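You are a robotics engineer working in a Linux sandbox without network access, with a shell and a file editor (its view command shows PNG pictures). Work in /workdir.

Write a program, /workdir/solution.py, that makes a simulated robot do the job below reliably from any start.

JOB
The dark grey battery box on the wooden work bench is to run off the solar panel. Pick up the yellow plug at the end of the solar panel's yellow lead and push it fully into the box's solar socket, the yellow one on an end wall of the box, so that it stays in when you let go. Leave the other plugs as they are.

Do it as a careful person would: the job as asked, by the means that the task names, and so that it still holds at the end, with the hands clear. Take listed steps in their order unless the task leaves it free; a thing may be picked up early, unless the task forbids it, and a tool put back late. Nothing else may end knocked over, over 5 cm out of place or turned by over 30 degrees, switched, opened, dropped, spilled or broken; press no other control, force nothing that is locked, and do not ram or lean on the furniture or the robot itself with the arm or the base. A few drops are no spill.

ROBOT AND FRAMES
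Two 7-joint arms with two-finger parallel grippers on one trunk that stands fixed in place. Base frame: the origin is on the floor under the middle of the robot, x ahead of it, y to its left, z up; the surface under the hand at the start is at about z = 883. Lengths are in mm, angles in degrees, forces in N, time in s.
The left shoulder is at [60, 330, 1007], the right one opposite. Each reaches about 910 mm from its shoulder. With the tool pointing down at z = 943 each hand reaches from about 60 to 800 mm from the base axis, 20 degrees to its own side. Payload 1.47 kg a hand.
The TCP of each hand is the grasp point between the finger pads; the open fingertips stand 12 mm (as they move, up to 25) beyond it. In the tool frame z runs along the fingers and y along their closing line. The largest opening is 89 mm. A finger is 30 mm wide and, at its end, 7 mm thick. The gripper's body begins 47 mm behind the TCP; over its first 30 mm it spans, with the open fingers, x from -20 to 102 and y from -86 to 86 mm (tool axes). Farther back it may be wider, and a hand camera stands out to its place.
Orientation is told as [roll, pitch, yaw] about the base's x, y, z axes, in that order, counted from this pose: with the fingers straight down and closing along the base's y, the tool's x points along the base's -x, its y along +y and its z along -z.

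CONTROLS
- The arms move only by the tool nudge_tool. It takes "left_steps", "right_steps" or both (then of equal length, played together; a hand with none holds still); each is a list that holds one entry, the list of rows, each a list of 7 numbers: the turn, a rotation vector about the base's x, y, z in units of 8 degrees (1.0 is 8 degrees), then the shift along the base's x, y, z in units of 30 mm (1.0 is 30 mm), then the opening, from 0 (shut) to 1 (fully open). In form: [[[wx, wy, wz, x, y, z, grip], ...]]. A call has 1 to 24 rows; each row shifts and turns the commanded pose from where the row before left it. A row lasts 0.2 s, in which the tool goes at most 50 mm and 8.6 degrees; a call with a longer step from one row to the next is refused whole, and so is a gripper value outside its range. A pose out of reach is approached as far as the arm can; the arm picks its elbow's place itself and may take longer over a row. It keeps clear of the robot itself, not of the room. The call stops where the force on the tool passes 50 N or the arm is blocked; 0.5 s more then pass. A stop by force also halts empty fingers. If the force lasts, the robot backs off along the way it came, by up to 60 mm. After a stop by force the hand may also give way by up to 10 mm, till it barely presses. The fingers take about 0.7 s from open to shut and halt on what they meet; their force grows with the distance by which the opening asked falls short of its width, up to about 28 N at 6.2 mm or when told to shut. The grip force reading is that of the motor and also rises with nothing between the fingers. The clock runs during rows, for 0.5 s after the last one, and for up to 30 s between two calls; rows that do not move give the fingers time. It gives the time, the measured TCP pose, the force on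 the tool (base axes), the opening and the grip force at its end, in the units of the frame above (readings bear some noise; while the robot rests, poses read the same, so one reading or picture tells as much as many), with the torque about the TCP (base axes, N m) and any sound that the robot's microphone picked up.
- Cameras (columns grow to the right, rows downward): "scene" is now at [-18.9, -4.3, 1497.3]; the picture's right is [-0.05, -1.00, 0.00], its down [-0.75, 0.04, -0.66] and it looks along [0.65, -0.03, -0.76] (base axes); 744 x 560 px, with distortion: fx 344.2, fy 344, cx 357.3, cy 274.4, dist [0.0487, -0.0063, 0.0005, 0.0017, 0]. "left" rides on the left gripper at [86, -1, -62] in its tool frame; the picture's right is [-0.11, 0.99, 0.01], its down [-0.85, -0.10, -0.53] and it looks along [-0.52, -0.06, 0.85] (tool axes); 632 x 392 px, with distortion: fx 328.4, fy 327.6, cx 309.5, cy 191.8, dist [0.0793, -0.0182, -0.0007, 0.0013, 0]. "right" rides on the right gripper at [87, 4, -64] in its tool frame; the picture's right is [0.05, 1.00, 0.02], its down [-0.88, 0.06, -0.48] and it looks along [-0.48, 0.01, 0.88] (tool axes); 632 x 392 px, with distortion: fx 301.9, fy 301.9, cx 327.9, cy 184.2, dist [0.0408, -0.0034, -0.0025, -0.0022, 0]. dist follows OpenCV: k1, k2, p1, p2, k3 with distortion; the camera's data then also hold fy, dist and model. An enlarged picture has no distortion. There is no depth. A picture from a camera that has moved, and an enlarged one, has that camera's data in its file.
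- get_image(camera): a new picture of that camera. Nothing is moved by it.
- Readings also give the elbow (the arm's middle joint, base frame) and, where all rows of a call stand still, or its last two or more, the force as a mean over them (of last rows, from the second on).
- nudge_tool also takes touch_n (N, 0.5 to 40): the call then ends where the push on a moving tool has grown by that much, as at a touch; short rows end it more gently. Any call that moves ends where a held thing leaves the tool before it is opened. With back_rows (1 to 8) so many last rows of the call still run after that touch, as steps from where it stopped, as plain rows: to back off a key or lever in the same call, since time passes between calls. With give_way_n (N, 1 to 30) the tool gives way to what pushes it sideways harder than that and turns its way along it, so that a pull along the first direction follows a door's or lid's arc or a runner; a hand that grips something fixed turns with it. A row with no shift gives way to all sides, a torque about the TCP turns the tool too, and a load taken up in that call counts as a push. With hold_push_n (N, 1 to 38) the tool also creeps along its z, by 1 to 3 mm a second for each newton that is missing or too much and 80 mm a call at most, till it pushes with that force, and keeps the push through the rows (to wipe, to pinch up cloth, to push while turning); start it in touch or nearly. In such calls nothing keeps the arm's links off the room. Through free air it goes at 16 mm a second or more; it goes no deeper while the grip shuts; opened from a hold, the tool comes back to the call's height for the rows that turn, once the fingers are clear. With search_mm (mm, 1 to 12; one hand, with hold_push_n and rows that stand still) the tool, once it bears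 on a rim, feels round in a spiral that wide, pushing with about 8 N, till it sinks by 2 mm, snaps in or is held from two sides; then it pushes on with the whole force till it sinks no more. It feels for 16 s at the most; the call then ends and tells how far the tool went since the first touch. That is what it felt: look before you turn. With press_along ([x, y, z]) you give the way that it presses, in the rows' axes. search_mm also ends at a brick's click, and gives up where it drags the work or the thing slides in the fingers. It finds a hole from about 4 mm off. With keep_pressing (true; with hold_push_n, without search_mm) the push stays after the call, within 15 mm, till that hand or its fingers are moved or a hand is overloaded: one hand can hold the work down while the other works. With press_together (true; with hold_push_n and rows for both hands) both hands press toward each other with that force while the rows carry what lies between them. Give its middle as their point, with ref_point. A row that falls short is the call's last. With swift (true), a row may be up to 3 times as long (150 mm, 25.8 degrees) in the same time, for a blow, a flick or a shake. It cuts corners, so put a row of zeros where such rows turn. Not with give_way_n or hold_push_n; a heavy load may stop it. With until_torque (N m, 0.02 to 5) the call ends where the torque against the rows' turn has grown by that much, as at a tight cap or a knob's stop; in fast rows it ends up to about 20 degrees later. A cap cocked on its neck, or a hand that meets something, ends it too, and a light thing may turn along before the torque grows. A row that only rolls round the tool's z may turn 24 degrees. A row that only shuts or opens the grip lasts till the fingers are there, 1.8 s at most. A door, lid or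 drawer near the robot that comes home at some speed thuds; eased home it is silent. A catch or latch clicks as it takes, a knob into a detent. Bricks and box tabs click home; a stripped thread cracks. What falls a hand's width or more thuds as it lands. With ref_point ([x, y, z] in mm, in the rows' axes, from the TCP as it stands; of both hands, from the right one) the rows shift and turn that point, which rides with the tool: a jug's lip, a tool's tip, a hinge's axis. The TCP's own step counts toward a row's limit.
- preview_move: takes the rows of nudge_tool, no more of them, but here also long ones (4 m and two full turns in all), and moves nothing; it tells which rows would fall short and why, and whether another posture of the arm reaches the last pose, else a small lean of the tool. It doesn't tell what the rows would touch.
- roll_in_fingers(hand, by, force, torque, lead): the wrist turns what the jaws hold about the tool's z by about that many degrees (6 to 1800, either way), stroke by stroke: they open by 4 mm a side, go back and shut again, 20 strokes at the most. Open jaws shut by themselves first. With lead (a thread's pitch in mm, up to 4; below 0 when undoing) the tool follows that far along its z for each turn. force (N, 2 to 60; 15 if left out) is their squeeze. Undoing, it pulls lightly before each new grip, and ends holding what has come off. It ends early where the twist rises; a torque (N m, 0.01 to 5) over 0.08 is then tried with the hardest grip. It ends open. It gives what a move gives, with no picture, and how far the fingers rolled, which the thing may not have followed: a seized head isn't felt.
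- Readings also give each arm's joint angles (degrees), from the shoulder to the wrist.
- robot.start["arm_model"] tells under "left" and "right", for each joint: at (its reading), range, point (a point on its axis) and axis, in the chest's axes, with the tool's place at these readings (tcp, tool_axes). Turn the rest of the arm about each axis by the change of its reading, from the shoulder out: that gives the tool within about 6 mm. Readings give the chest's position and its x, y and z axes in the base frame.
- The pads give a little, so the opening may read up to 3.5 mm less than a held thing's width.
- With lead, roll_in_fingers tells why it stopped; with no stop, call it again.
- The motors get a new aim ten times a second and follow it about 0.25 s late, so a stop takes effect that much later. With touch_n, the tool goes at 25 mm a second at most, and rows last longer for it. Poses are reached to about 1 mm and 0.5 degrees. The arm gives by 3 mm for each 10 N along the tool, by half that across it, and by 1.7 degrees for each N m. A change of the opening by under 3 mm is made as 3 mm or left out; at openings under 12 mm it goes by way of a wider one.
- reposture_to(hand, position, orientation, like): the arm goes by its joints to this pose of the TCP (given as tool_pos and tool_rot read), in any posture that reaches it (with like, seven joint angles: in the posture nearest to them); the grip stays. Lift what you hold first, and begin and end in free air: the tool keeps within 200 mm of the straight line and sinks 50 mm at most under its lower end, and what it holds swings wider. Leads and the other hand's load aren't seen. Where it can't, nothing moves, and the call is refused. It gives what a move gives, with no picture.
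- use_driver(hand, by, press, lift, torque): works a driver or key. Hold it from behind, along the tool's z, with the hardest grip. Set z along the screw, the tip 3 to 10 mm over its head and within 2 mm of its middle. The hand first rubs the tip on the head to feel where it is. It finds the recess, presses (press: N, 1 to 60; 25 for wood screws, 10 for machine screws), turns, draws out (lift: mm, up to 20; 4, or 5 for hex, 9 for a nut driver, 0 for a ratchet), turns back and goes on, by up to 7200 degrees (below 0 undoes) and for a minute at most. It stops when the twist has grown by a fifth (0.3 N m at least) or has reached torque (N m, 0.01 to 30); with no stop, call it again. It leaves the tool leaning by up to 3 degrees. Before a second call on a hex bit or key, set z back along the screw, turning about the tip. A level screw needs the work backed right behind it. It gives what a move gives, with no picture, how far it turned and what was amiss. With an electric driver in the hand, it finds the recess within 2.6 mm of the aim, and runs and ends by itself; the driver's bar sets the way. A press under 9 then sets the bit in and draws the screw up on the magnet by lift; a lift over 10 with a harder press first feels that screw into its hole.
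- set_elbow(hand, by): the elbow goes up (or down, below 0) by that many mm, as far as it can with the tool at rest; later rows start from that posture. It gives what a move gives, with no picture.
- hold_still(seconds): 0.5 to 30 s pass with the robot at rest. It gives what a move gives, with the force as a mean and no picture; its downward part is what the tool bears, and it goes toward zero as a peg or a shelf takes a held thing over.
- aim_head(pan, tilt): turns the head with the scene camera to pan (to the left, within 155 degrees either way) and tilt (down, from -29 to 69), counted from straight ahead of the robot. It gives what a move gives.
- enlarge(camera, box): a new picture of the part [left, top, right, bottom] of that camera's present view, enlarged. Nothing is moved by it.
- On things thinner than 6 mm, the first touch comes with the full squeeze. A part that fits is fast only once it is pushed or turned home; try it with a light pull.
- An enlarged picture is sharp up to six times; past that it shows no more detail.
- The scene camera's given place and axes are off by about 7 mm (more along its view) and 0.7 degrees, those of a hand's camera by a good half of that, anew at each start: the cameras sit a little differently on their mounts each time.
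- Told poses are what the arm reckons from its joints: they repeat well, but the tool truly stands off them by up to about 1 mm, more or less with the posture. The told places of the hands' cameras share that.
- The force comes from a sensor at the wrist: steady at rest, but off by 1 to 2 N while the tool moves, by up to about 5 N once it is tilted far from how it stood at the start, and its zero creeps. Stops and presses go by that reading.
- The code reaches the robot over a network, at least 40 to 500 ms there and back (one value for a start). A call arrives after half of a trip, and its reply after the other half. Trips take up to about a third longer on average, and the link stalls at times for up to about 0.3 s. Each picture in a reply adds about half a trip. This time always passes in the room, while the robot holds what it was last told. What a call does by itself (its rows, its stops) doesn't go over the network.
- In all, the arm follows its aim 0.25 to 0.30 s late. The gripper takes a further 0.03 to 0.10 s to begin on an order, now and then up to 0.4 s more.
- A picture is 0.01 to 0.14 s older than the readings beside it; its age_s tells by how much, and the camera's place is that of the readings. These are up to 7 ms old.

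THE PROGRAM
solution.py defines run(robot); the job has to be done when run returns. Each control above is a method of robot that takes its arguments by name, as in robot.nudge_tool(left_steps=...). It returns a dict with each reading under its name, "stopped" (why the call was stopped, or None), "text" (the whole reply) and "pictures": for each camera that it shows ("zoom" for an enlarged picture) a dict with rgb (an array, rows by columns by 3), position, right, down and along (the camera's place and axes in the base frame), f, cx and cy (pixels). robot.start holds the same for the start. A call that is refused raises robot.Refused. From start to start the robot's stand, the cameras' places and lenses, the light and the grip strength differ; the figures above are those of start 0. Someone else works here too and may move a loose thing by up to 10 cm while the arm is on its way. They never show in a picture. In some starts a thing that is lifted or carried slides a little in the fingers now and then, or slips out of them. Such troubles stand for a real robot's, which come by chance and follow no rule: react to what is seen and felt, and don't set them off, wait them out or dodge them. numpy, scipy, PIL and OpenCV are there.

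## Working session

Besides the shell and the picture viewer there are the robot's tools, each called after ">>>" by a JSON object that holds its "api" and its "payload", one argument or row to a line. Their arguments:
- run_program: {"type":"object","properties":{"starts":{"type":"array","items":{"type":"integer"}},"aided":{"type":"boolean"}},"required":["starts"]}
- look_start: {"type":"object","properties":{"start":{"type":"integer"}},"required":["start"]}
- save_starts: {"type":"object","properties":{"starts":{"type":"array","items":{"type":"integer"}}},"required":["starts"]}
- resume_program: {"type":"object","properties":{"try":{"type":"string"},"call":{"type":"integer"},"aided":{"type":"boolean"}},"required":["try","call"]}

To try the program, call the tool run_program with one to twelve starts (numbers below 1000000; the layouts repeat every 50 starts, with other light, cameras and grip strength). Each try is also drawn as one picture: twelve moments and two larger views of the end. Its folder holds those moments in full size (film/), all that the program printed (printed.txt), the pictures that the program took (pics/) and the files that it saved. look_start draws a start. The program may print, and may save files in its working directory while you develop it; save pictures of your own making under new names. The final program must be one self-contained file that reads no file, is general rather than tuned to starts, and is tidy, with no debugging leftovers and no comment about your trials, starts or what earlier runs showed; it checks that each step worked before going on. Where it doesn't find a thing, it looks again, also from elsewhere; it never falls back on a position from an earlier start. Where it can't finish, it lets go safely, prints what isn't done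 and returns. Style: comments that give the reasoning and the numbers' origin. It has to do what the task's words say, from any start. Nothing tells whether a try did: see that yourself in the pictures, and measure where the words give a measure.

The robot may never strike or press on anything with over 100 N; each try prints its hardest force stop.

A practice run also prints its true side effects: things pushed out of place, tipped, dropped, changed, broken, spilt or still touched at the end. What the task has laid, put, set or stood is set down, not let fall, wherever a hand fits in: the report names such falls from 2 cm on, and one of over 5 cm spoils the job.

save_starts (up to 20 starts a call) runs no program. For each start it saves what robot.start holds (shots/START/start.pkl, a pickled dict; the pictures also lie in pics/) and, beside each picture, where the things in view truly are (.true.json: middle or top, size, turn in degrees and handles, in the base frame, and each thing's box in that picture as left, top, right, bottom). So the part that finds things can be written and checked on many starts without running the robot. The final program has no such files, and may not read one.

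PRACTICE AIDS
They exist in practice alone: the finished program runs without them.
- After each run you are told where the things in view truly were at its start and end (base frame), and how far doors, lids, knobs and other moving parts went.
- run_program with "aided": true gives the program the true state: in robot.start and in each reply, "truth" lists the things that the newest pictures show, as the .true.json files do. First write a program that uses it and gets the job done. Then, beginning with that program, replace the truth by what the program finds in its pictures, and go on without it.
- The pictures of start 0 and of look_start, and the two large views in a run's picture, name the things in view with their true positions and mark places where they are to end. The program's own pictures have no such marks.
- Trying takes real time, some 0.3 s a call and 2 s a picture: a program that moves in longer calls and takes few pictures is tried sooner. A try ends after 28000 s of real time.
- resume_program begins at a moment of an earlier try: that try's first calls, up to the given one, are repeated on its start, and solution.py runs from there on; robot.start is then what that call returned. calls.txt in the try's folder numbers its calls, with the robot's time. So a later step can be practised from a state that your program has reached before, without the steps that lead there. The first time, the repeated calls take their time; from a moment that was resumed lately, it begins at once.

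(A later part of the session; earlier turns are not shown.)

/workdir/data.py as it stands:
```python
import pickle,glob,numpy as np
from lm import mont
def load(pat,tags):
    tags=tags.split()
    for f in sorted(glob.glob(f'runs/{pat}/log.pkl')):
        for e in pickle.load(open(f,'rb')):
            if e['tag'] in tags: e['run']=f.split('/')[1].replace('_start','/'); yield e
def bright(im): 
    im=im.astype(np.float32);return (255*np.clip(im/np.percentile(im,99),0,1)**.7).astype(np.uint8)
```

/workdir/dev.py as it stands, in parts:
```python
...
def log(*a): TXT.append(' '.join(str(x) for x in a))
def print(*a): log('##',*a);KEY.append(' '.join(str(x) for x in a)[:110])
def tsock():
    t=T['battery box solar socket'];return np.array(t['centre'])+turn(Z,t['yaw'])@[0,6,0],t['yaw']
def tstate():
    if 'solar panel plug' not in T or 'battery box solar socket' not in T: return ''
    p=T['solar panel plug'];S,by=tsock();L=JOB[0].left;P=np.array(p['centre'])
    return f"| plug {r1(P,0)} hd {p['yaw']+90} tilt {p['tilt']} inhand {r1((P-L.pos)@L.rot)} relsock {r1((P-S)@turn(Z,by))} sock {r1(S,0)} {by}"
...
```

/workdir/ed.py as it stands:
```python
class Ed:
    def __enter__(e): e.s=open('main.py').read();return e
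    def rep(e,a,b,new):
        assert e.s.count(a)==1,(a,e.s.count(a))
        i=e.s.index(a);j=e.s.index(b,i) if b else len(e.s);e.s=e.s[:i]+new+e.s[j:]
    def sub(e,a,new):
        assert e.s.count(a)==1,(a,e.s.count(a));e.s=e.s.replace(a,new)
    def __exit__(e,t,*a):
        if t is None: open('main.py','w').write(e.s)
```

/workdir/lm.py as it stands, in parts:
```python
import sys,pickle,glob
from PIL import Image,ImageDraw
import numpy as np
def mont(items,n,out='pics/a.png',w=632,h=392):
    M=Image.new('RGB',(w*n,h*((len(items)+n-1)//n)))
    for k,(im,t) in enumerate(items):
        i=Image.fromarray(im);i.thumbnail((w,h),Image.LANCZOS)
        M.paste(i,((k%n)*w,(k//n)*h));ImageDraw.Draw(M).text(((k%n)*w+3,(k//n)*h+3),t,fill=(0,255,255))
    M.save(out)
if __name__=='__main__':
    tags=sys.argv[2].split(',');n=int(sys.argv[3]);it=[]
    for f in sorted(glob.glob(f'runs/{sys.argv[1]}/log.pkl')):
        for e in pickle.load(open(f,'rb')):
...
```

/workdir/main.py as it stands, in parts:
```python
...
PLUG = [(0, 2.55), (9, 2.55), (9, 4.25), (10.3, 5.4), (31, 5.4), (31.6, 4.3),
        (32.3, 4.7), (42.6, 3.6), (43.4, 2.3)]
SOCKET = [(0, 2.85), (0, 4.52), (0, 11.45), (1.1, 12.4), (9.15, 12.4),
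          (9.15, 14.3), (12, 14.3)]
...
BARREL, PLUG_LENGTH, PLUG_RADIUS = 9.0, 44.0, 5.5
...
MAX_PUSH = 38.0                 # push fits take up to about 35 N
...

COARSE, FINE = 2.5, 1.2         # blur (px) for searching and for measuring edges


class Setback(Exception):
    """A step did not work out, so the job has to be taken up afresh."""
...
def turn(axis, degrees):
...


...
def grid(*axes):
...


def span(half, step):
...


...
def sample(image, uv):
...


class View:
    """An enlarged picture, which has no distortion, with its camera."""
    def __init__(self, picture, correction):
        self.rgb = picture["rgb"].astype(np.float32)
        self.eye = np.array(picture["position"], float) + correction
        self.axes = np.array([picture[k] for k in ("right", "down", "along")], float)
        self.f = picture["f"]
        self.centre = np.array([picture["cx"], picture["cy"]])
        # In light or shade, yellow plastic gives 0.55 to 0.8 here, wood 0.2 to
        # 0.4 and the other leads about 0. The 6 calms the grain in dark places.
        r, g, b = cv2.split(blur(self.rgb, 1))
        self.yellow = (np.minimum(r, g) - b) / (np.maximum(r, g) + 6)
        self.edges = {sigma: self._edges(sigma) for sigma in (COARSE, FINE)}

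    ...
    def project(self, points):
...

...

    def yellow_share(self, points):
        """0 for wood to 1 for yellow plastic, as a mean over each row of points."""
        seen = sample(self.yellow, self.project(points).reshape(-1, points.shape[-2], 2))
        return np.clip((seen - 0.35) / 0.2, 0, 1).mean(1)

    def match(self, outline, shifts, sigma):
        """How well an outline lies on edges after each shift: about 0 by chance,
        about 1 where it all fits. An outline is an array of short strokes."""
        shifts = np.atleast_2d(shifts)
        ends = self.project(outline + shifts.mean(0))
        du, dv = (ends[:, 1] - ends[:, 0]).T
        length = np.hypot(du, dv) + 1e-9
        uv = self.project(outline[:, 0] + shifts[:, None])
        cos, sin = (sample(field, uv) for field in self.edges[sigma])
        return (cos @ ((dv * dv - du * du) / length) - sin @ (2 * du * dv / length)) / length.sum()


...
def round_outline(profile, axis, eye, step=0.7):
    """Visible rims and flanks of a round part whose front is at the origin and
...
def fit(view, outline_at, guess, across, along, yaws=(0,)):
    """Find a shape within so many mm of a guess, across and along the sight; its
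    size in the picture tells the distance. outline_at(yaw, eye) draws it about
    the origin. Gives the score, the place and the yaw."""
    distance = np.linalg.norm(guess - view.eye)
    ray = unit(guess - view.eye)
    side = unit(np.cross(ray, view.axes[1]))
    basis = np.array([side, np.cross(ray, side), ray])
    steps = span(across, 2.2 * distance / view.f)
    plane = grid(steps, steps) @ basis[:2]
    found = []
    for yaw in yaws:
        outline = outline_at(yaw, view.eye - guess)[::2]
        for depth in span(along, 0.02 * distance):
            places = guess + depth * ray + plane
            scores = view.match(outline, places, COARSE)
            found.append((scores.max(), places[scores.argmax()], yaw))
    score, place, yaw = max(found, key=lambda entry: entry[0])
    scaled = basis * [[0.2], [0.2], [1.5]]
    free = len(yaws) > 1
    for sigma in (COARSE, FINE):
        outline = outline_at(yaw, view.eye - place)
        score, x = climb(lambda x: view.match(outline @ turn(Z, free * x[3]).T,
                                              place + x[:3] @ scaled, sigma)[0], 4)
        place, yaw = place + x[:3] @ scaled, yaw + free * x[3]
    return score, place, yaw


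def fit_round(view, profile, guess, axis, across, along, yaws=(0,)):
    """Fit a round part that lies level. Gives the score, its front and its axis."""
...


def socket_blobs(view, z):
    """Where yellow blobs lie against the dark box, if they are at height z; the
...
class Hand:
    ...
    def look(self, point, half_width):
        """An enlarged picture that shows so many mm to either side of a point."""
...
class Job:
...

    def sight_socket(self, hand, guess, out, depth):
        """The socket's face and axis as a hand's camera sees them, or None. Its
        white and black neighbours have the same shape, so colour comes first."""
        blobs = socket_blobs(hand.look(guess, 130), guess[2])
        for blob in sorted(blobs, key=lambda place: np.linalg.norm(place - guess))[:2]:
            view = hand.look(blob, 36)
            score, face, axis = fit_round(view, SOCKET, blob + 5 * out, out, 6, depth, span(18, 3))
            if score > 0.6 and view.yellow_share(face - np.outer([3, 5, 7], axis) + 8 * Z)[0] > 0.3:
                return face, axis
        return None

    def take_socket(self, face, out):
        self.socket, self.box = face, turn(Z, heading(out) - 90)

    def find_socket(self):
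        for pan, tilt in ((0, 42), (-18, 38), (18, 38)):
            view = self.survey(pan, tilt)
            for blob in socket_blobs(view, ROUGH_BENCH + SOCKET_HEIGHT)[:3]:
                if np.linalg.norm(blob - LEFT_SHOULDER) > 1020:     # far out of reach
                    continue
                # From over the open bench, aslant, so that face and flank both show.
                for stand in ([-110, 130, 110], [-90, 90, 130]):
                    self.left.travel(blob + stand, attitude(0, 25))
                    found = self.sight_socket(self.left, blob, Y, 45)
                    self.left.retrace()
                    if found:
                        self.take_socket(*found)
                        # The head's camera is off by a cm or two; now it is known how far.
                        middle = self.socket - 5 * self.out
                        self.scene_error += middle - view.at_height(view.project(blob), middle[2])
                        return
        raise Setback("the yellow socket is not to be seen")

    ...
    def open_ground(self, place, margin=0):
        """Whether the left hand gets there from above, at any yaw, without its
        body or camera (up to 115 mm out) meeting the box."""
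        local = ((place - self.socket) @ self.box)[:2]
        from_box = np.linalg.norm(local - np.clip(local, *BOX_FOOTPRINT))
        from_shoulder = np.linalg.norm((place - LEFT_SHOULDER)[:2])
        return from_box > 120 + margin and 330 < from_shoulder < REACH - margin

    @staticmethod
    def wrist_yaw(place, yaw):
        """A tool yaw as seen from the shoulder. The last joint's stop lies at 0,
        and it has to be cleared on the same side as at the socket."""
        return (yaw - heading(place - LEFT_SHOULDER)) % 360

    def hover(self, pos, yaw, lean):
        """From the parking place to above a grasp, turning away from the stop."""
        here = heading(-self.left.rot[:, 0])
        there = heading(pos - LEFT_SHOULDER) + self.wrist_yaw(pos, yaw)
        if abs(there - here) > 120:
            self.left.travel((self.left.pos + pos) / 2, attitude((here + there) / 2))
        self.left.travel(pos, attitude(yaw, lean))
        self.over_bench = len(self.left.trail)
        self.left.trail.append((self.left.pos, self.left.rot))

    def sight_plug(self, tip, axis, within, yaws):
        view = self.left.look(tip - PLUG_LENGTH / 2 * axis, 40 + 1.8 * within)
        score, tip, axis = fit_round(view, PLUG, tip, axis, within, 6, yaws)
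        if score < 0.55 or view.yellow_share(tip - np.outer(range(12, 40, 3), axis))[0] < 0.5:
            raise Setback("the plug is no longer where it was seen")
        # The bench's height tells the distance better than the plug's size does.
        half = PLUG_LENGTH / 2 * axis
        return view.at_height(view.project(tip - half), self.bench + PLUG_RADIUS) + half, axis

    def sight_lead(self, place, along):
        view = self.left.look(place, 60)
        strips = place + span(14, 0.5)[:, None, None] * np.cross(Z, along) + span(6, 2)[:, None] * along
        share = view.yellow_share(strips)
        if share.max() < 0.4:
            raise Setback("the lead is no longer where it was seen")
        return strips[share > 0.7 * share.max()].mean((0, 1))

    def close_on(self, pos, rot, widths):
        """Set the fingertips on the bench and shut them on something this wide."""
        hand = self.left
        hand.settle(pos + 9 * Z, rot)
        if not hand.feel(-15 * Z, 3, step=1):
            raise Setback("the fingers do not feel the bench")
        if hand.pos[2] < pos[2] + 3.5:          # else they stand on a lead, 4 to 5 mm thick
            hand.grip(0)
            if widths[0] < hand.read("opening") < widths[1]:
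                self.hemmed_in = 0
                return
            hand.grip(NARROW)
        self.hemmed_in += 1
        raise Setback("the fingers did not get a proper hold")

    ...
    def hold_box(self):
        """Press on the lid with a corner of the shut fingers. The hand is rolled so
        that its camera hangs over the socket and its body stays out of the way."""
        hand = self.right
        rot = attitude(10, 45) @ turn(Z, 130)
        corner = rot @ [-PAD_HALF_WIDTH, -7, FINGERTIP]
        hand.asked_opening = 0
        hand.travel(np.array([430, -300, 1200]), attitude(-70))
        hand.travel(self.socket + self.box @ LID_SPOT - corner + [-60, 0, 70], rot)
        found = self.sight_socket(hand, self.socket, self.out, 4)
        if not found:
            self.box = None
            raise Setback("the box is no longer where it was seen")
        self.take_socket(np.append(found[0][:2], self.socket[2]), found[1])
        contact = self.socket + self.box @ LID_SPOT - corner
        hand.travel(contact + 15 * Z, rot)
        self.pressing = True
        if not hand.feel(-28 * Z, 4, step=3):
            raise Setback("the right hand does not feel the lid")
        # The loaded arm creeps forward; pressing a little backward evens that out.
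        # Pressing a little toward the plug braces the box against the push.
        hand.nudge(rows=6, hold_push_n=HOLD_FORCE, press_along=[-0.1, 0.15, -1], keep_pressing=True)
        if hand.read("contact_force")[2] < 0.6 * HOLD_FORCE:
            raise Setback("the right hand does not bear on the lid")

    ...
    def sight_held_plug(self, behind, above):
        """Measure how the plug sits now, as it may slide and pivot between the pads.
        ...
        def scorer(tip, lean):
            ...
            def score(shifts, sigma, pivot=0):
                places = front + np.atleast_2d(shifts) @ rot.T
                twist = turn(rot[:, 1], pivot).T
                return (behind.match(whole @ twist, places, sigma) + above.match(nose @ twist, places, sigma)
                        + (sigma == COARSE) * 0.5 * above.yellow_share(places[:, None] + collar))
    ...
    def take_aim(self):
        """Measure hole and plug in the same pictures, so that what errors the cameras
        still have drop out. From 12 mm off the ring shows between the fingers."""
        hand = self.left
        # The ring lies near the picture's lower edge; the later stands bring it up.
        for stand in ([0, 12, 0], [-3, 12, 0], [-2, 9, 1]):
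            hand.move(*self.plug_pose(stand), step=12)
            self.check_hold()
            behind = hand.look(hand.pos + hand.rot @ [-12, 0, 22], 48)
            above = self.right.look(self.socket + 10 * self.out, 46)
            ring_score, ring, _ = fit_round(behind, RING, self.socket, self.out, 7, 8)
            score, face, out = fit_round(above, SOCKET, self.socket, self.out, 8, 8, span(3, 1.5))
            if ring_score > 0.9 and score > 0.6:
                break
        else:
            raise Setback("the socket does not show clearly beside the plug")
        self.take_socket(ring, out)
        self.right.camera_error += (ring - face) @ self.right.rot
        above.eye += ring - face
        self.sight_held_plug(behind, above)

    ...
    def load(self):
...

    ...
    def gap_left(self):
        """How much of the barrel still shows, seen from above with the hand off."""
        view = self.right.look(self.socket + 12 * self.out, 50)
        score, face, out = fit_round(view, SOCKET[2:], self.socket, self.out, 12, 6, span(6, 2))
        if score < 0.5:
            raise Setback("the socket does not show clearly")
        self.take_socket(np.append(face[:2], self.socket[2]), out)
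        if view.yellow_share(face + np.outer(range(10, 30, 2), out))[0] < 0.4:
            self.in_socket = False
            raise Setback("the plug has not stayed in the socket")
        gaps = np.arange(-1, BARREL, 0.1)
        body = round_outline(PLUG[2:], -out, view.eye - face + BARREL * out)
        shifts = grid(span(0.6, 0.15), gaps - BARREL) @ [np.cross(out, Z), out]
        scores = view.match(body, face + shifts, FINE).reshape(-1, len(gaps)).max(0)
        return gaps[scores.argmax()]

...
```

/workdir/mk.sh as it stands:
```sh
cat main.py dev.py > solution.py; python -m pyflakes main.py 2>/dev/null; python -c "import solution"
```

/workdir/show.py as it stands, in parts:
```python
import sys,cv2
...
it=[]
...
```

View /workdir/pics/a.png

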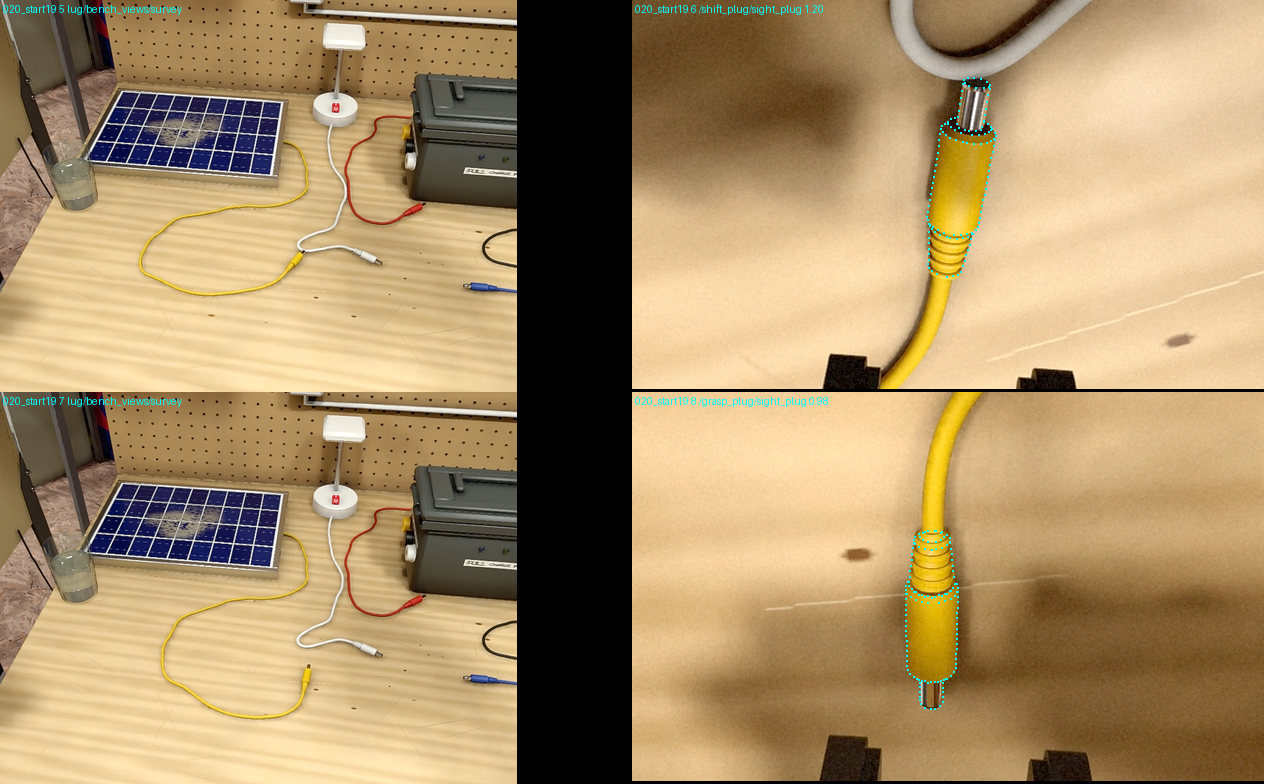

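```bash
cd /workdir && cat > t7.py <<'E'
from main import *
from data import *
import sys
for f in sorted(glob.glob(f'runs/{sys.argv[1]}/log.pkl')):
  o={}
  for i,e in enumerate(pickle.load(open(f,'rb'))):
    k=e['tag'].split('/')[-1]+e['cam'][0]
    if not e['fits'] or k[:-1] not in('sight_plug','sight_socket','gap_left') or len(o.get(k,[]))>=(3 if 'plug' in k else 1): continue
    v=View(e['pic'],e['corr']);m=np.zeros(v.yellow.shape,np.uint8);cv2.fillConvexPoly(m,cv2.convexHull(e['fits'][0][1].astype(np.int32)),1)
    ring=cv2.dilate(m,np.ones((61,61),np.uint8))-cv2.dilate(m,np.ones((21,21),np.uint8))
    o.setdefault(k,[]).append('%.2f/%.2f'%(np.median(v.yellow[m>0]),np.percentile(v.yellow[ring>0],75)))
  print(f[5:16],o)
E
python t7.py '0[12][089]*' | sed "s/'//g" | grep -v "{}"; python show.py 020_start19 9,12 2
```

```text
018_start0/ {sight_socketl: [0.48/0.29], sight_plugl: [0.59/0.28, 0.52/0.31], sight_socketr: [0.43/0.27], gap_leftr: [0.41/0.29]}
018_start4/ {sight_socketl: [0.70/0.36], sight_plugl: [0.76/0.34, 0.77/0.33, 0.76/0.30], sight_socketr: [0.56/0.33], gap_leftr: [0.58/0.34]}
019_start1/ {sight_socketl: [0.53/0.30], sight_plugl: [0.57/0.25, 0.61/0.29, 0.53/0.33], sight_socketr: [0.50/0.27], gap_leftr: [0.50/0.31]}
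019_start14 {sight_socketl: [0.62/0.35], sight_plugl: [0.57/0.22, 0.66/0.34, 0.56/0.36], sight_socketr: [0.56/0.32], gap_leftr: [0.52/0.33]}
019_start2/ {sight_socketl: [0.52/0.31], sight_plugl: [0.55/0.19, 0.65/0.29, 0.56/0.36], sight_socketr: [0.44/0.27], gap_leftr: [0.48/0.36]}
019_start3/ {sight_socketl: [0.65/0.33], sight_plugl: [0.60/0.18, 0.70/0.33, 0.58/0.39], sight_socketr: [0.57/0.32]}
019_start5/ {sight_socketl: [0.56/0.33], sight_plugl: [0.69/0.29, 0.66/0.32], sight_socketr: [0.52/0.31], gap_leftr: [0.52/0.33]}
019_start8/ {sight_socketl: [0.46/0.20], sight_plugl: [0.54/0.36, 0.47/0.31], sight_socketr: [0.52/0.33], gap_leftr: [0.49/0.34]}
020_start10 {sight_socketl: [0.52/0.41], sight_plugl: [0.59/0.40, 0.54/0.42], sight_socketr: [0.48/0.37], gap_leftr: [0.50/0.40]}
020_start16 {sight_socketl: [0.53/0.34], sight_plugl: [0.59/0.37, 0.49/0.37], sight_socketr: [0.44/0.30], gap_leftr: [0.46/0.31]}
020_start19 {sight_socketl: [0.53/0.34], sight_plugl: [0.59/0.24, 0.62/0.34, 0.46/0.37]}
020_start3/ {sight_socketl: [0.65/0.34], sight_plugl: [0.60/0.18, 0.69/0.32, 0.55/0.39], sight_socketr: [0.56/0.31], gap_leftr: [0.58/0.31]}
020_start5/ {sight_socketl: [0.56/0.33], sight_plugl: [0.69/0.29, 0.66/0.32], sight_socketr: [0.51/0.31], gap_leftr: [0.52/0.33]}
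020_start6/ {sight_socketl: [0.62/0.34], sight_plugl: [0.59/0.34, 0.56/0.36], sight_socketr: [0.52/0.28], gap_leftr: [0.52/0.30]}
020_start7/ {sight_socketl: [0.51/0.37], sight_plugl: [0.61/0.34, 0.58/0.38], sight_socketr: [0.44/0.33], gap_leftr: [0.41/0.36]}
020_start9/ {sight_socketl: [0.61/0.34], sight_plugl: [0.63/0.32, 0.58/0.30], sight_socketr: [0.49/0.31], gap_leftr: [0.48/0.31]}
```

View /workdir/pics/a.png

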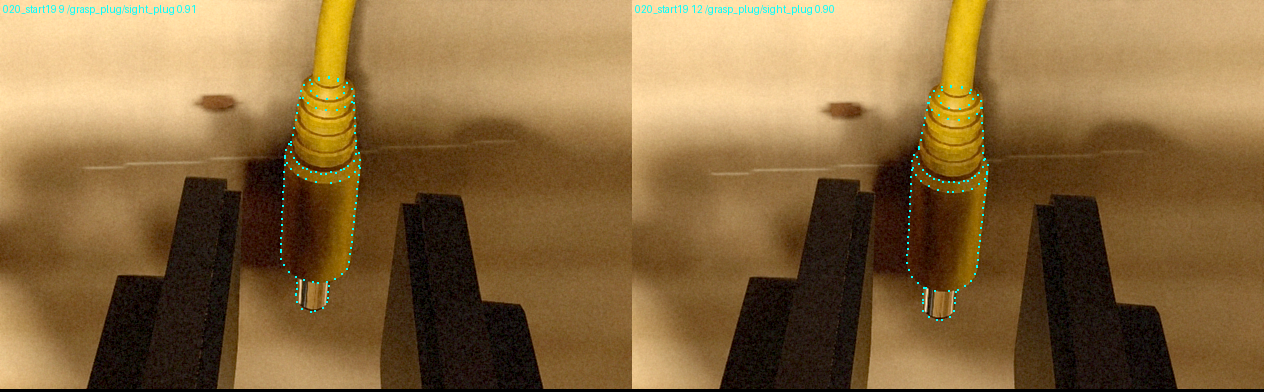

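```bash
cd /workdir && python - <<'E'
from ed import *
with Ed() as e:
    e.rep('    def yellow_share(self','    def match(self','''    def yellowness(self, points):
        """The mean over each row of points."""
        return sample(self.yellow, self.project(points).reshape(-1, points.shape[-2], 2)).mean(1)

''')
    e.rep('        # In light or shade, yellow plastic','        r, g, b =','''        # Yellow plastic gives 0.55 to 0.8 here (0.4 in deep shade), wood 0.2 to 0.4
        # and the other plastics about 0. The 6 calms the grain in dark places.
''')
    e.sub('''
COARSE, FINE = 2.5, 1.2         # blur (px) for searching and for measuring edges
''','''
COARSE, FINE = 2.5, 1.2         # blur (px) for searching and for measuring edges
YELLOW = 0.28                   # yellowness that tells yellow plastic from the others
''')
    e.rep('    def sight_socket(self','    def take_socket','''    @staticmethod
    def sight_socket(hand, guess, out, depth):
        """The socket's face and axis as a hand's camera sees them, or None. Its
        white and black neighbours have the same shape, so the colour must suit too."""
        view = hand.look(guess - 5 * out, 36)
        score, face, axis = fit_round(view, SOCKET, guess, out, 7, depth, span(18, 3))
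        if score > 0.6 and view.yellowness(face - np.outer([3, 5, 7], axis) + 8 * Z)[0] > YELLOW:
            return face, axis
        return None

    def search_socket(self, hand, guess, out, depth):
        """The same from a guess that may be a hand's width off."""
        for blob in socket_blobs(hand.look(guess, 130), guess[2])[:3]:
            found = self.sight_socket(hand, blob + 5 * out, out, depth)
            if found:
                return found
        return None

''')
    e.sub('self.sight_socket(self.left, blob, Y, 45)','self.search_socket(self.left, blob, Y, 45)')
    e.sub('found = self.sight_socket(hand, self.socket, self.out, 4)','''found = (self.sight_socket(hand, self.socket, self.out, 4)
                 or self.search_socket(hand, self.socket, self.out, 4))''')
    e.sub('view.yellow_share(tip - np.outer(range(12, 40, 3), axis))[0] < 0.5','view.yellowness(tip - np.outer(range(12, 44, 3), axis))[0] < YELLOW')
    e.rep('        share = view.yellow_share(strips)','    def close_on','''        yellower = view.yellowness(strips)
        yellower -= np.median(yellower)
        if yellower.max() < 0.1:
            raise Setback("the lead is no longer where it was seen")
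        return strips[yellower > 0.7 * yellower.max()].mean((0, 1))

''')
    e.rep('                return (behind.match(whole','            return score','''                colour = np.clip(above.yellowness(places[:, None] + collar) - 0.3, 0, 0.2)
                return (behind.match(whole @ twist, places, sigma) + above.match(nose @ twist, places, sigma)
                        + (sigma == COARSE) * 2.5 * colour)
''')
    e.sub('for stand in ([0, 12, 0], [-3, 12, 0], [-2, 9, 1]):','for stand, enough in (([0, 12, 0], 1.1), ([-3, 12, 0], 0.9), ([-3, 9, 0], 0.6)):')
    e.sub('ring_score > 0.9 and','ring_score > enough and')
    e.rep('        self.take_socket(ring, out)','        self.sight_held_plug(behind','''        # The hole is where the left sight line comes closest to the right one.
        sights = np.array([ring - behind.eye, above.eye - face]).T
        hole = ring + np.linalg.lstsq(sights, face - ring, rcond=None)[0][0] * sights[:, 0]
        self.take_socket(hole, out)
        self.right.camera_error += (hole - face) @ self.right.rot
        above.eye += hole - face
''')
    e.rep('        if view.yellow_share(face + np.outer(range(10, 30','        gaps = ','')
    e.sub('''        return gaps[scores.argmax()]''','''        if scores.max() < 0.3:
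            self.in_socket, self.push_limit = False, MAX_PUSH
            raise Setback("the plug has not stayed in the socket")
        return gaps[scores.argmax()]''')
E
sh mk.sh; cat > t8.py <<'E'
from main import *
from data import *
def sc(view,S,out):
    score, face, out = fit_round(view, SOCKET[2:], S, out, 12, 6, span(6, 2))
    gaps = np.arange(-1, BARREL, 0.1)
    body = round_outline(PLUG[2:], -out, view.eye - face + BARREL * out)
    shifts = grid(span(0.6, 0.15), gaps - BARREL) @ [np.cross(out, Z), out]
    scores = view.match(body, face + shifts, FINE).reshape(-1, len(gaps)).max(0)
    return '%.2f %.2f gap %.1f y %.2f'%(score,scores.max(),gaps[scores.argmax()],view.yellowness(face + np.outer(range(10, 30, 2), out))[0])
for e in load('020*','gap_left'): print(e['run'],sc(View(e['pic'],e['corr']),e['socket'],e['box'][:,1]))
for e in load('012*','released sock_held'):
    t=e['T']['battery box solar socket'];out=turn(Z,t['yaw'])@Y;S=t['centre']+6*out
    print(e['run'],e['tag'],sc(View(e['pic'],0),S,out),np.round((e['T']['solar panel plug']['centre']-S)@turn(Z,t['yaw'])))
E
python t8.py
```

```text
020/10 1.05 1.01 gap -0.2 y 0.58
020/16 1.08 1.02 gap -0.0 y 0.54
020/3 1.04 1.02 gap -0.3 y 0.61
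020/5 1.18 0.97 gap -0.0 y 0.61
020/6 1.11 0.73 gap -0.0 y 0.53
020/7 1.02 1.03 gap -0.1 y 0.57
020/9 0.99 0.79 gap -0.1 y 0.64
012/1 sock_held 1.24 0.09 gap 1.8 y 0.21 [-257.  202.  -11.]
012/1 released 1.34 0.16 gap -0.5 y 0.30 [ 36.  66. -61.]
012/2 sock_held 1.22 0.11 gap 1.2 y 0.09 [-196.  213.  -12.]
012/2 released 1.15 0.26 gap 1.8 y 0.26 [ 37.  54. -62.]
012/3 sock_held 1.21 0.12 gap 2.8 y 0.27 [-187.  151.  -62.]
012/4 sock_held 1.14 0.11 gap 2.2 y 0.31 [-210.  235.  -12.]
012/4 released 0.95 0.43 gap 7.9 y 0.62 [ 2. 21. -2.]
012/5 sock_held 1.41 0.13 gap 2.7 y 0.21 [-226.  205.  -12.]
012/5 released 1.16 0.37 gap 6.6 y 0.57 [ 1. 20.  0.]
012/6 sock_held 1.24 0.21 gap 1.5 y 0.19 [-186.  178.  -11.]
012/6 released 1.06 0.61 gap 4.9 y 0.43 [ 2. 19.  0.]
```

```bash
cd /workdir && python - <<'E'
from ed import *
with Ed() as e:
    e.sub('''        if scores.max() < 0.3:
''','''        # Shape and colour add up to 0.9 or more on a plug, to 0.5 at most on wood.
        if scores.max() + view.yellowness(face + np.outer(range(10, 30, 2), out))[0] < 0.72:
''')
E
sh mk.sh
```

```text
(no output)
```

>>> {"api": "run_program", "payload": {
  "starts": [19,20,21,25,11,12,13,15],
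  "aided": true
}}

```text
start 19: the program ran to its end; ended at 166 s after 84 calls; force stops 0; side effects: none; picture: runs/021_start19/film.png
truly, at the start (base frame, mm): solar panel plug middle [525.0, -56.0, 883.0], turned -125.0 degrees; battery box solar socket middle [750.0, -246.0, 946.0], turned -6.0 degrees; modem plug middle [480.0, -309.0, 883.0], turned -6.0 degrees; work light plug middle [533.0, -160.0, 883.0], turned 145.0 degrees; battery box switch middle [630.0, -399.0, 981.0], turned to -13.0 degrees (shut -13.0, open 13.0)
truly, at the end (base frame, mm): solar panel plug middle [753.0, -226.0, 946.0], turned -170.0 degrees; battery box solar socket middle [751.0, -246.0, 946.0], turned -6.0 degrees; work light plug middle [532.0, -160.0, 884.0], turned 148.0 degrees; work light lead middle [663.0, -116.0, 881.0]; solar panel lead middle [677.0, -52.0, 891.0]; red charger plug middle [633.0, -248.0, 883.0], turned -148.0 degrees; red charger lead middle [765.0, -204.0, 881.0]; modem plug middle [480.0, -309.0, 883.0], turned -6.0 degrees; battery box middle [697.0, -380.0, 951.0], turned -96.0 degrees; battery box switch middle [630.0, -399.0, 981.0], turned to -13.0 degrees (shut -13.0, open 13.0); battery box lid middle [699.0, -377.0, 1035.0], turned to -0.0 degrees (shut 0.0, open 112.0); battery box handle middle [721.0, -378.0, 1048.0], turned to -0.0 degrees (shut 0.0, open 90.0); work light switch middle [881.0, -144.0, 906.0], turned to -13.0 degrees (shut -13.0, open 13.0); work light middle [896.0, -146.0, 967.0], turned -96.0 degrees; solar panel middle [824.0, 123.0, 887.0], turned -96.0 degrees; test lamp switch middle [929.0, -79.0, 1122.0], turned to -13.0 degrees (shut -13.0, open 13.0)
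truly, parts that move: battery box switch turns from -13 (shut) to 13 (open) degrees: -13 at the start, -13 to -13 on the way, -13 at the end; battery box lid turns from 0 (shut) to 112 (open) degrees: -0 at the start, -0 to -0 on the way, -0 at the end; battery box handle turns from 0 (shut) to 90 (open) degrees: -0 at the start, -0 to -0 on the way, -0 at the end; work light switch turns from -13 (shut) to 13 (open) degrees: -13 at the start, -13 to -13 on the way, -13 at the end; test lamp switch turns from -13 (shut) to 13 (open) degrees: -13 at the start, -13 to -13 on the way, -13 at the end
Laying the plug where it can be picked up.
gap -0.2
gap -0.2
Done: the yellow plug is home in the solar socket.

start 20: the program ran to its end; ended at 197 s after 121 calls; force stops 0; side effects: none; picture: runs/021_start20/film.png
truly, at the start (base frame, mm): solar panel plug middle [565.0, 42.0, 888.0], turned -113.0 degrees; battery box solar socket middle [737.0, -162.0, 951.0], turned -3.0 degrees; work light plug middle [486.0, -94.0, 888.0], turned -171.0 degrees; modem plug middle [506.0, -224.0, 889.0], turned 35.0 degrees; battery box switch middle [625.0, -321.0, 986.0], turned to -13.0 degrees (shut -13.0, open 13.0); solar panel lead middle [589.0, 118.0, 885.0]; battery box lid middle [693.0, -295.0, 1040.0], turned to -0.0 degrees (shut 0.0, open 112.0); red charger plug middle [600.0, -112.0, 888.0], turned 174.0 degrees; battery box handle middle [715.0, -296.0, 1053.0], turned to -0.0 degrees (shut 0.0, open 90.0); work light lead middle [632.0, -26.0, 886.0]; fan plug middle [487.0, -426.0, 888.0], turned -170.0 degrees; battery box middle [690.0, -299.0, 956.0], turned -93.0 degrees
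truly, at the end (base frame, mm): solar panel plug middle [739.0, -142.0, 951.0], turned -174.0 degrees; battery box solar socket middle [737.0, -161.0, 951.0], turned -3.0 degrees; work light lead middle [632.0, -26.0, 886.0]; work light plug middle [486.0, -94.0, 888.0], turned -171.0 degrees; red charger plug middle [600.0, -112.0, 888.0], turned 174.0 degrees; solar panel lead middle [658.0, 32.0, 895.0]; modem plug middle [506.0, -224.0, 889.0], turned 35.0 degrees; red charger lead middle [740.0, -105.0, 886.0]; battery box middle [691.0, -299.0, 956.0], turned -93.0 degrees; battery box switch middle [625.0, -321.0, 986.0], turned to -13.0 degrees (shut -13.0, open 13.0); battery box lid middle [693.0, -295.0, 1040.0], turned to -0.0 degrees (shut 0.0, open 112.0); battery box handle middle [715.0, -295.0, 1053.0], turned to -0.0 degrees (shut 0.0, open 90.0); work light switch middle [862.0, -53.0, 911.0], turned to -13.0 degrees (shut -13.0, open 13.0); work light middle [877.0, -54.0, 972.0], turned -93.0 degrees; fan plug middle [487.0, -426.0, 888.0], turned -170.0 degrees; solar panel middle [790.0, 211.0, 892.0], turned -93.0 degrees
truly, parts that move: battery box switch turns from -13 (shut) to 13 (open) degrees: -13 at the start, -13 to -13 on the way, -13 at the end; battery box lid turns from 0 (shut) to 112 (open) degrees: -0 at the start, -0 to -0 on the way, -0 at the end; battery box handle turns from 0 (shut) to 90 (open) degrees: -0 at the start, -0 to -0 on the way, -0 at the end; work light switch turns from -13 (shut) to 13 (open) degrees: -13 at the start, -13 to -13 on the way, -13 at the end; test lamp switch turns from -13 (shut) to 13 (open) degrees: -13 at the start, -13 to -13 on the way, -13 at the end
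Laying the plug where it can be picked up.
Setback: stopped in row 4 (left hand): the held thing left the tool; the commanded pose is now the measured on
gap -0.0
gap 0.1
Done: the yellow plug is home in the solar socket.

start 21: the program ran to its end; ended at 133 s after 89 calls; force stops 0; side effects: none; picture: runs/021_start21/film.png
truly, at the start (base frame, mm): solar panel plug middle [575.0, 76.0, 883.0], turned -106.0 degrees; battery box solar socket middle [778.0, -153.0, 945.0], turned 2.0 degrees; modem plug middle [529.0, -192.0, 883.0], turned 58.0 degrees; work light plug middle [530.0, -98.0, 883.0], turned 158.0 degrees; battery box switch middle [681.0, -322.0, 980.0], turned to -13.0 degrees (shut -13.0, open 13.0); red charger plug middle [628.0, -146.0, 883.0], turned -141.0 degrees
truly, at the end (base frame, mm): solar panel plug middle [777.0, -133.0, 945.0], turned -172.0 degrees; battery box solar socket middle [778.0, -153.0, 945.0], turned 2.0 degrees; work light plug middle [530.0, -98.0, 883.0], turned 158.0 degrees; work light lead middle [673.0, -41.0, 880.0]; solar panel lead middle [686.0, 32.0, 890.0]; red charger plug middle [628.0, -146.0, 883.0], turned -141.0 degrees; modem plug middle [529.0, -192.0, 883.0], turned 58.0 degrees; red charger lead middle [774.0, -108.0, 880.0]; battery box middle [744.0, -294.0, 950.0], turned -88.0 degrees; battery box switch middle [681.0, -322.0, 980.0], turned to -13.0 degrees (shut -13.0, open 13.0); battery box lid middle [746.0, -291.0, 1035.0], turned to -0.0 degrees (shut 0.0, open 112.0); battery box handle middle [768.0, -289.0, 1048.0], turned to -0.0 degrees (shut 0.0, open 90.0); work light switch middle [892.0, -34.0, 905.0], turned to -13.0 degrees (shut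 -13.0, open 13.0); work light middle [907.0, -33.0, 967.0], turned -88.0 degrees; fan plug middle [607.0, -355.0, 887.0], turned -138.0 degrees; solar panel middle [796.0, 223.0, 886.0], turned -88.0 degrees
truly, parts that move: battery box switch turns from -13 (shut) to 13 (open) degrees: -13 at the start, -13 to -13 on the way, -13 at the end; battery box lid turns from 0 (shut) to 112 (open) degrees: -0 at the start, -0 to -0 on the way, -0 at the end; test lamp switch turns from -13 (shut) to 13 (open) degrees: -13 at the start, -13 to -13 on the way, -13 at the end; work light switch turns from -13 (shut) to 13 (open) degrees: -13 at the start, -13 to -13 on the way, -13 at the end; battery box handle turns from 0 (shut) to 90 (open) degrees: -0 at the start, -0 to -0 on the way, -0 at the end; test lamp head turns from 0 (shut) to 75 (open) degrees: -0 at the start, -0 to -0 on the way, -0 at the end
Laying the plug where it can be picked up.
gap -0.0
gap -0.1
Done: the yellow plug is home in the solar socket.

start 25: the program ran to its end; ended at 175 s after 119 calls; force stops 0; side effects: none; picture: runs/021_start25/film.png
truly, at the start (base frame, mm): solar panel plug middle [566.0, 117.0, 891.0], turned -119.0 degrees; battery box solar socket middle [766.0, -41.0, 953.0], turned 4.0 degrees; modem plug middle [511.0, -153.0, 891.0], turned 4.0 degrees; solar panel lead middle [574.0, 204.0, 888.0]; work light plug middle [545.0, -6.0, 891.0], turned -134.0 degrees; battery box switch middle [675.0, -213.0, 988.0], turned to -13.0 degrees (shut -13.0, open 13.0); fan plug middle [558.0, -289.0, 891.0], turned 170.0 degrees; battery box lid middle [739.0, -179.0, 1043.0], turned to -0.0 degrees (shut 0.0, open 112.0); work light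 lead middle [647.0, 78.0, 888.0]; battery box handle middle [761.0, -176.0, 1056.0], turned to -0.0 degrees (shut 0.0, open 90.0)
truly, at the end (base frame, mm): solar panel plug middle [764.0, -21.0, 953.0], turned -130.0 degrees; battery box solar socket middle [766.0, -40.0, 953.0], turned 4.0 degrees; work light plug middle [545.0, -6.0, 891.0], turned -134.0 degrees; work light lead middle [647.0, 78.0, 888.0]; solar panel lead middle [661.0, 137.0, 898.0]; red charger plug middle [641.0, -77.0, 891.0], turned -161.0 degrees; modem plug middle [511.0, -153.0, 891.0], turned 4.0 degrees; red charger lead middle [779.0, -19.0, 888.0]; battery box middle [737.0, -182.0, 958.0], turned -86.0 degrees; battery box switch middle [675.0, -213.0, 988.0], turned to -13.0 degrees (shut -13.0, open 13.0); battery box lid middle [739.0, -179.0, 1043.0], turned to -0.0 degrees (shut 0.0, open 112.0); battery box handle middle [761.0, -176.0, 1056.0], turned to -0.0 degrees (shut 0.0, open 90.0); work light switch middle [876.0, 83.0, 913.0], turned to -13.0 degrees (shut -13.0, open 13.0); work light middle [891.0, 84.0, 975.0], turned -86.0 degrees; fan plug middle [558.0, -289.0, 891.0], turned 170.0 degrees; solar panel middle [770.0, 336.0, 894.0], turned -86.0 degrees
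truly, parts that move: battery box switch turns from -13 (shut) to 13 (open) degrees: -13 at the start, -13 to -13 on the way, -13 at the end; battery box lid turns from 0 (shut) to 112 (open) degrees: -0 at the start, -0 to -0 on the way, -0 at the end; battery box handle turns from 0 (shut) to 90 (open) degrees: -0 at the start, -0 to -0 on the way, -0 at the end; work light switch turns from -13 (shut) to 13 (open) degrees: -13 at the start, -13 to -13 on the way, -13 at the end; test lamp switch turns from -13 (shut) to 13 (open) degrees: -13 at the start, -13 to -13 on the way, -13 at the end; battery box latch turns from 0 (shut) to 80 (open) degrees: -0 at the start, -0 to -0 on the way, -0 at the end
Laying the plug where it can be picked up.
Setback: stopped in row 4 (left hand): the held thing left the tool; the commanded pose is now the measured on
gap -0.1
gap -0.2
Done: the yellow plug is home in the solar socket.

start 11: the program ran to its end; ended at 103 s after 72 calls; force stops 0; side effects: none; picture: runs/021_start11/film.png
truly, at the start (base frame, mm): solar panel plug middle [570.0, 96.0, 880.0], turned -60.0 degrees; battery box solar socket middle [770.0, -109.0, 943.0], turned 3.0 degrees; solar panel lead middle [561.0, 125.0, 877.0]; modem plug middle [529.0, -191.0, 881.0], turned 60.0 degrees; work light plug middle [504.0, -73.0, 880.0], turned -174.0 degrees; battery box switch middle [676.0, -279.0, 978.0], turned to -13.0 degrees (shut -13.0, open 13.0); work light lead middle [652.0, 6.0, 877.0]; water glass middle [558.0, 389.0, 925.0], turned -35.0 degrees; fan plug middle [580.0, -337.0, 880.0], turned -177.0 degrees; battery box lid middle [740.0, -247.0, 1032.0], turned to -0.0 degrees (shut 0.0, open 112.0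); red charger plug middle [652.0, -101.0, 880.0], turned -156.0 degrees; battery box handle middle [762.0, -244.0, 1045.0], turned to -0.0 degrees (shut 0.0, open 90.0)
truly, at the end (base frame, mm): solar panel plug middle [769.0, -89.0, 943.0], turned -41.0 degrees; battery box solar socket middle [770.0, -109.0, 943.0], turned 3.0 degrees; work light lead middle [652.0, 6.0, 877.0]; work light plug middle [504.0, -73.0, 880.0], turned -174.0 degrees; solar panel lead middle [665.0, 70.0, 888.0]; red charger plug middle [652.0, -101.0, 880.0], turned -156.0 degrees; modem plug middle [529.0, -191.0, 881.0], turned 60.0 degrees; red charger lead middle [796.0, -55.0, 878.0]; battery box middle [738.0, -250.0, 948.0], turned -87.0 degrees; battery box switch middle [676.0, -279.0, 978.0], turned to -13.0 degrees (shut -13.0, open 13.0); battery box lid middle [740.0, -246.0, 1032.0], turned to -0.0 degrees (shut 0.0, open 112.0); battery box handle middle [762.0, -244.0, 1045.0], turned to -0.0 degrees (shut 0.0, open 90.0); work light middle [897.0, 13.0, 964.0], turned -87.0 degrees; solar panel middle [783.0, 268.0, 884.0], turned -87.0 degrees; fan plug middle [580.0, -337.0, 880.0], turned -177.0 degrees; test lamp switch middle [919.0, 84.0, 1119.0], turned to -13.0 degrees (shut -13.0, open 13.0)
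truly, parts that move: battery box switch turns from -13 (shut) to 13 (open) degrees: -13 at the start, -13 to -13 on the way, -13 at the end; battery box lid turns from 0 (shut) to 112 (open) degrees: -0 at the start, -0 to -0 on the way, -0 at the end; battery box handle turns from 0 (shut) to 90 (open) degrees: -0 at the start, -0 to -0 on the way, -0 at the end; test lamp switch turns from -13 (shut) to 13 (open) degrees: -13 at the start, -13 to -13 on the way, -13 at the end; work light switch turns from -13 (shut) to 13 (open) degrees: -13 at the start, -13 to -13 on the way, -13 at the end
gap -0.1
gap -0.1
Done: the yellow plug is home in the solar socket.

start 12: the program ran to its end; ended at 197 s after 131 calls; force stops 0; side effects: none; picture: runs/021_start12/film.png
truly, at the start (base frame, mm): solar panel plug middle [538.0, 59.0, 884.0], turned -101.0 degrees; battery box solar socket middle [722.0, -123.0, 947.0], turned 3.0 degrees; work light plug middle [461.0, -55.0, 884.0], turned -143.0 degrees; modem plug middle [509.0, -194.0, 884.0], turned 62.0 degrees; battery box switch middle [626.0, -292.0, 982.0], turned to -13.0 degrees (shut -13.0, open 13.0); red charger plug middle [547.0, -116.0, 884.0], turned -142.0 degrees; battery box lid middle [691.0, -261.0, 1036.0], turned to -0.0 degrees (shut 0.0, open 112.0); test lamp head middle [737.0, 253.0, 1345.0], turned to -0.0 degrees (shut 0.0, open 75.0); battery box handle middle [713.0, -258.0, 1049.0], turned to -0.0 degrees (shut 0.0, open 90.0); solar panel lead middle [541.0, 156.0, 881.0]; water glass middle [496.0, 374.0, 929.0], turned -36.0 degrees; battery box middle [689.0, -264.0, 952.0], turned -87.0 degrees; work light lead middle [602.0, 13.0, 881.0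]
truly, at the end (base frame, mm): solar panel plug middle [721.0, -103.0, 946.0], turned -160.0 degrees; battery box solar socket middle [722.0, -123.0, 947.0], turned 2.0 degrees; work light plug middle [461.0, -55.0, 884.0], turned -143.0 degrees; work light lead middle [602.0, 13.0, 881.0]; red charger plug middle [547.0, -116.0, 884.0], turned -142.0 degrees; solar panel lead middle [622.0, 69.0, 891.0]; modem plug middle [509.0, -194.0, 884.0], turned 62.0 degrees; red charger lead middle [713.0, -93.0, 881.0]; battery box middle [689.0, -264.0, 952.0], turned -88.0 degrees; battery box switch middle [626.0, -292.0, 982.0], turned to -13.0 degrees (shut -13.0, open 13.0); battery box lid middle [691.0, -260.0, 1036.0], turned to -0.0 degrees (shut 0.0, open 112.0); battery box handle middle [713.0, -258.0, 1049.0], turned to -0.0 degrees (shut 0.0, open 90.0); work light switch middle [836.0, -3.0, 907.0], turned to -13.0 degrees (shut -13.0, open 13.0); work light middle [850.0, -2.0, 968.0], turned -87.0 degrees; solar panel middle [738.0, 253.0, 888.0], turned -87.0 degrees; fan plug middle [556.0, -414.0, 885.0], turned -127.0 degrees
truly, parts that move: battery box switch turns from -13 (shut) to 13 (open) degrees: -13 at the start, -13 to -13 on the way, -13 at the end; battery box lid turns from 0 (shut) to 112 (open) degrees: -0 at the start, -0 to -0 on the way, -0 at the end; test lamp head turns from 0 (shut) to 75 (open) degrees: -0 at the start, -0 to -0 on the way, -0 at the end; battery box handle turns from 0 (shut) to 90 (open) degrees: -0 at the start, -0 to -0 on the way, -0 at the end; work light switch turns from -13 (shut) to 13 (open) degrees: -13 at the start, -13 to -13 on the way, -13 at the end; test lamp switch turns from -13 (shut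) to 13 (open) degrees: -13 at the start, -13 to -13 on the way, -13 at the end
Setback: stopped in row 4 (left hand): the held thing left the tool; the commanded pose is now the measured on
Setback: stopped in row 4 (left hand): the held thing left the tool; the commanded pose is now the measured on
gap 0.1
gap 0.1
Done: the yellow plug is home in the solar socket.

start 13: the program ran to its end; ended at 116 s after 74 calls; force stops 0; side effects: none; picture: runs/021_start13/film.png
truly, at the start (base frame, mm): solar panel plug middle [498.0, 114.0, 887.0], turned -74.0 degrees; battery box solar socket middle [769.0, -79.0, 949.0], turned -3.0 degrees; modem plug middle [501.0, -177.0, 887.0], turned -9.0 degrees; work light plug middle [557.0, -1.0, 887.0], turned -165.0 degrees; solar panel lead middle [604.0, 184.0, 884.0]; battery box switch middle [658.0, -239.0, 984.0], turned to -13.0 degrees (shut -13.0, open 13.0); red charger plug middle [559.0, -50.0, 887.0], turned 145.0 degrees; battery box lid middle [726.0, -213.0, 1039.0], turned to -0.0 degrees (shut 0.0, open 112.0); battery box handle middle [748.0, -213.0, 1052.0], turned to -0.0 degrees (shut 0.0, open 90.0); fan plug middle [576.0, -304.0, 887.0], turned -160.0 degrees; work light lead middle [672.0, 69.0, 884.0]
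truly, at the end (base frame, mm): solar panel plug middle [770.0, -59.0, 949.0], turned -168.0 degrees; battery box solar socket middle [769.0, -79.0, 949.0], turned -3.0 degrees; work light plug middle [557.0, -1.0, 887.0], turned -165.0 degrees; work light lead middle [672.0, 69.0, 884.0]; red charger plug middle [559.0, -50.0, 887.0], turned 145.0 degrees; solar panel lead middle [696.0, 115.0, 895.0]; red charger lead middle [773.0, -47.0, 884.0]; modem plug middle [501.0, -177.0, 887.0], turned -9.0 degrees; battery box middle [724.0, -216.0, 954.0], turned -93.0 degrees; battery box switch middle [658.0, -239.0, 984.0], turned to -13.0 degrees (shut -13.0, open 13.0); battery box lid middle [726.0, -213.0, 1039.0], turned to -0.0 degrees (shut 0.0, open 112.0); battery box handle middle [748.0, -213.0, 1052.0], turned to -0.0 degrees (shut 0.0, open 90.0); work light switch middle [893.0, 30.0, 909.0], turned to -13.0 degrees (shut -13.0, open 13.0); work light middle [908.0, 30.0, 971.0], turned -93.0 degrees; fan plug middle [576.0, -304.0, 887.0], turned -160.0 degrees; solar panel middle [819.0, 294.0, 890.0], turned -93.0 degrees
truly, parts that move: battery box switch turns from -13 (shut) to 13 (open) degrees: -13 at the start, -13 to -13 on the way, -13 at the end; battery box lid turns from 0 (shut) to 112 (open) degrees: -0 at the start, -0 to -0 on the way, -0 at the end; battery box handle turns from 0 (shut) to 90 (open) degrees: -0 at the start, -0 to -0 on the way, -0 at the end; battery box latch turns from 0 (shut) to 80 (open) degrees: -0 at the start, -0 to -0 on the way, -0 at the end; work light switch turns from -13 (shut) to 13 (open) degrees: -13 at the start, -13 to -13 on the way, -13 at the end; test lamp switch turns from -13 (shut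) to 13 (open) degrees: -13 at the start, -13 to -13 on the way, -13 at the end
gap -0.1
gap -0.0
Done: the yellow plug is home in the solar socket.

start 15: the program ran to its end; ended at 325 s after 175 calls; force stops 0; side effects: none; picture: runs/021_start15/film.png
truly, at the start (base frame, mm): solar panel plug middle [508.0, 29.0, 892.0], turned -52.0 degrees; battery box solar socket middle [786.0, -126.0, 954.0], turned 4.0 degrees; modem plug middle [493.0, -249.0, 892.0], turned -12.0 degrees; work light plug middle [558.0, -98.0, 892.0], turned 165.0 degrees; battery box switch middle [695.0, -298.0, 989.0], turned to -13.0 degrees (shut -13.0, open 13.0)
truly, at the end (base frame, mm): solar panel plug middle [785.0, -106.0, 954.0], turned -154.0 degrees; battery box solar socket middle [786.0, -126.0, 954.0], turned 4.0 degrees; work light plug middle [555.0, -100.0, 892.0], turned 174.0 degrees; red charger plug middle [643.0, -87.0, 892.0], turned -135.0 degrees; work light lead middle [675.0, 11.0, 889.0]; solar panel lead middle [674.0, 42.0, 898.0]; red charger lead middle [784.0, -69.0, 889.0]; modem plug middle [493.0, -249.0, 892.0], turned -12.0 degrees; battery box middle [757.0, -268.0, 959.0], turned -86.0 degrees; battery box switch middle [695.0, -298.0, 989.0], turned to -13.0 degrees (shut -13.0, open 13.0); battery box lid middle [759.0, -264.0, 1044.0], turned to -0.0 degrees (shut 0.0, open 112.0); battery box handle middle [781.0, -262.0, 1057.0], turned to -0.0 degrees (shut 0.0, open 90.0); work light switch middle [897.0, -3.0, 914.0], turned to -13.0 degrees (shut -13.0, open 13.0); work light middle [912.0, -2.0, 976.0], turned -86.0 degrees; solar panel middle [793.0, 250.0, 895.0], turned -86.0 degrees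; fan plug middle [637.0, -385.0, 893.0], turned -169.0 degrees
truly, parts that move: battery box switch turns from -13 (shut) to 13 (open) degrees: -13 at the start, -13 to -13 on the way, -13 at the end; work light switch turns from -13 (shut) to 13 (open) degrees: -13 at the start, -13 to -13 on the way, -13 at the end; test lamp switch turns from -13 (shut) to 13 (open) degrees: -13 at the start, -13 to -13 on the way, -13 at the end; battery box lid turns from 0 (shut) to 112 (open) degrees: -0 at the start, -0 to -0 on the way, -0 at the end; battery box handle turns from 0 (shut) to 90 (open) degrees: -0 at the start, -0 to -0 on the way, -0 at the end
Setback: stopped in row 5 (left hand): the held thing left the tool; the commanded pose is now the measured on
Laying the plug where it can be picked up.
Setback: stopped in row 4 (left hand): the held thing left the tool; the commanded pose is now the measured on
Setback: stopped in row 4 (left hand): the held thing left the tool; the commanded pose is now the measured on
gap -0.1
gap -0.1
Done: the yellow plug is home in the solar socket.
```

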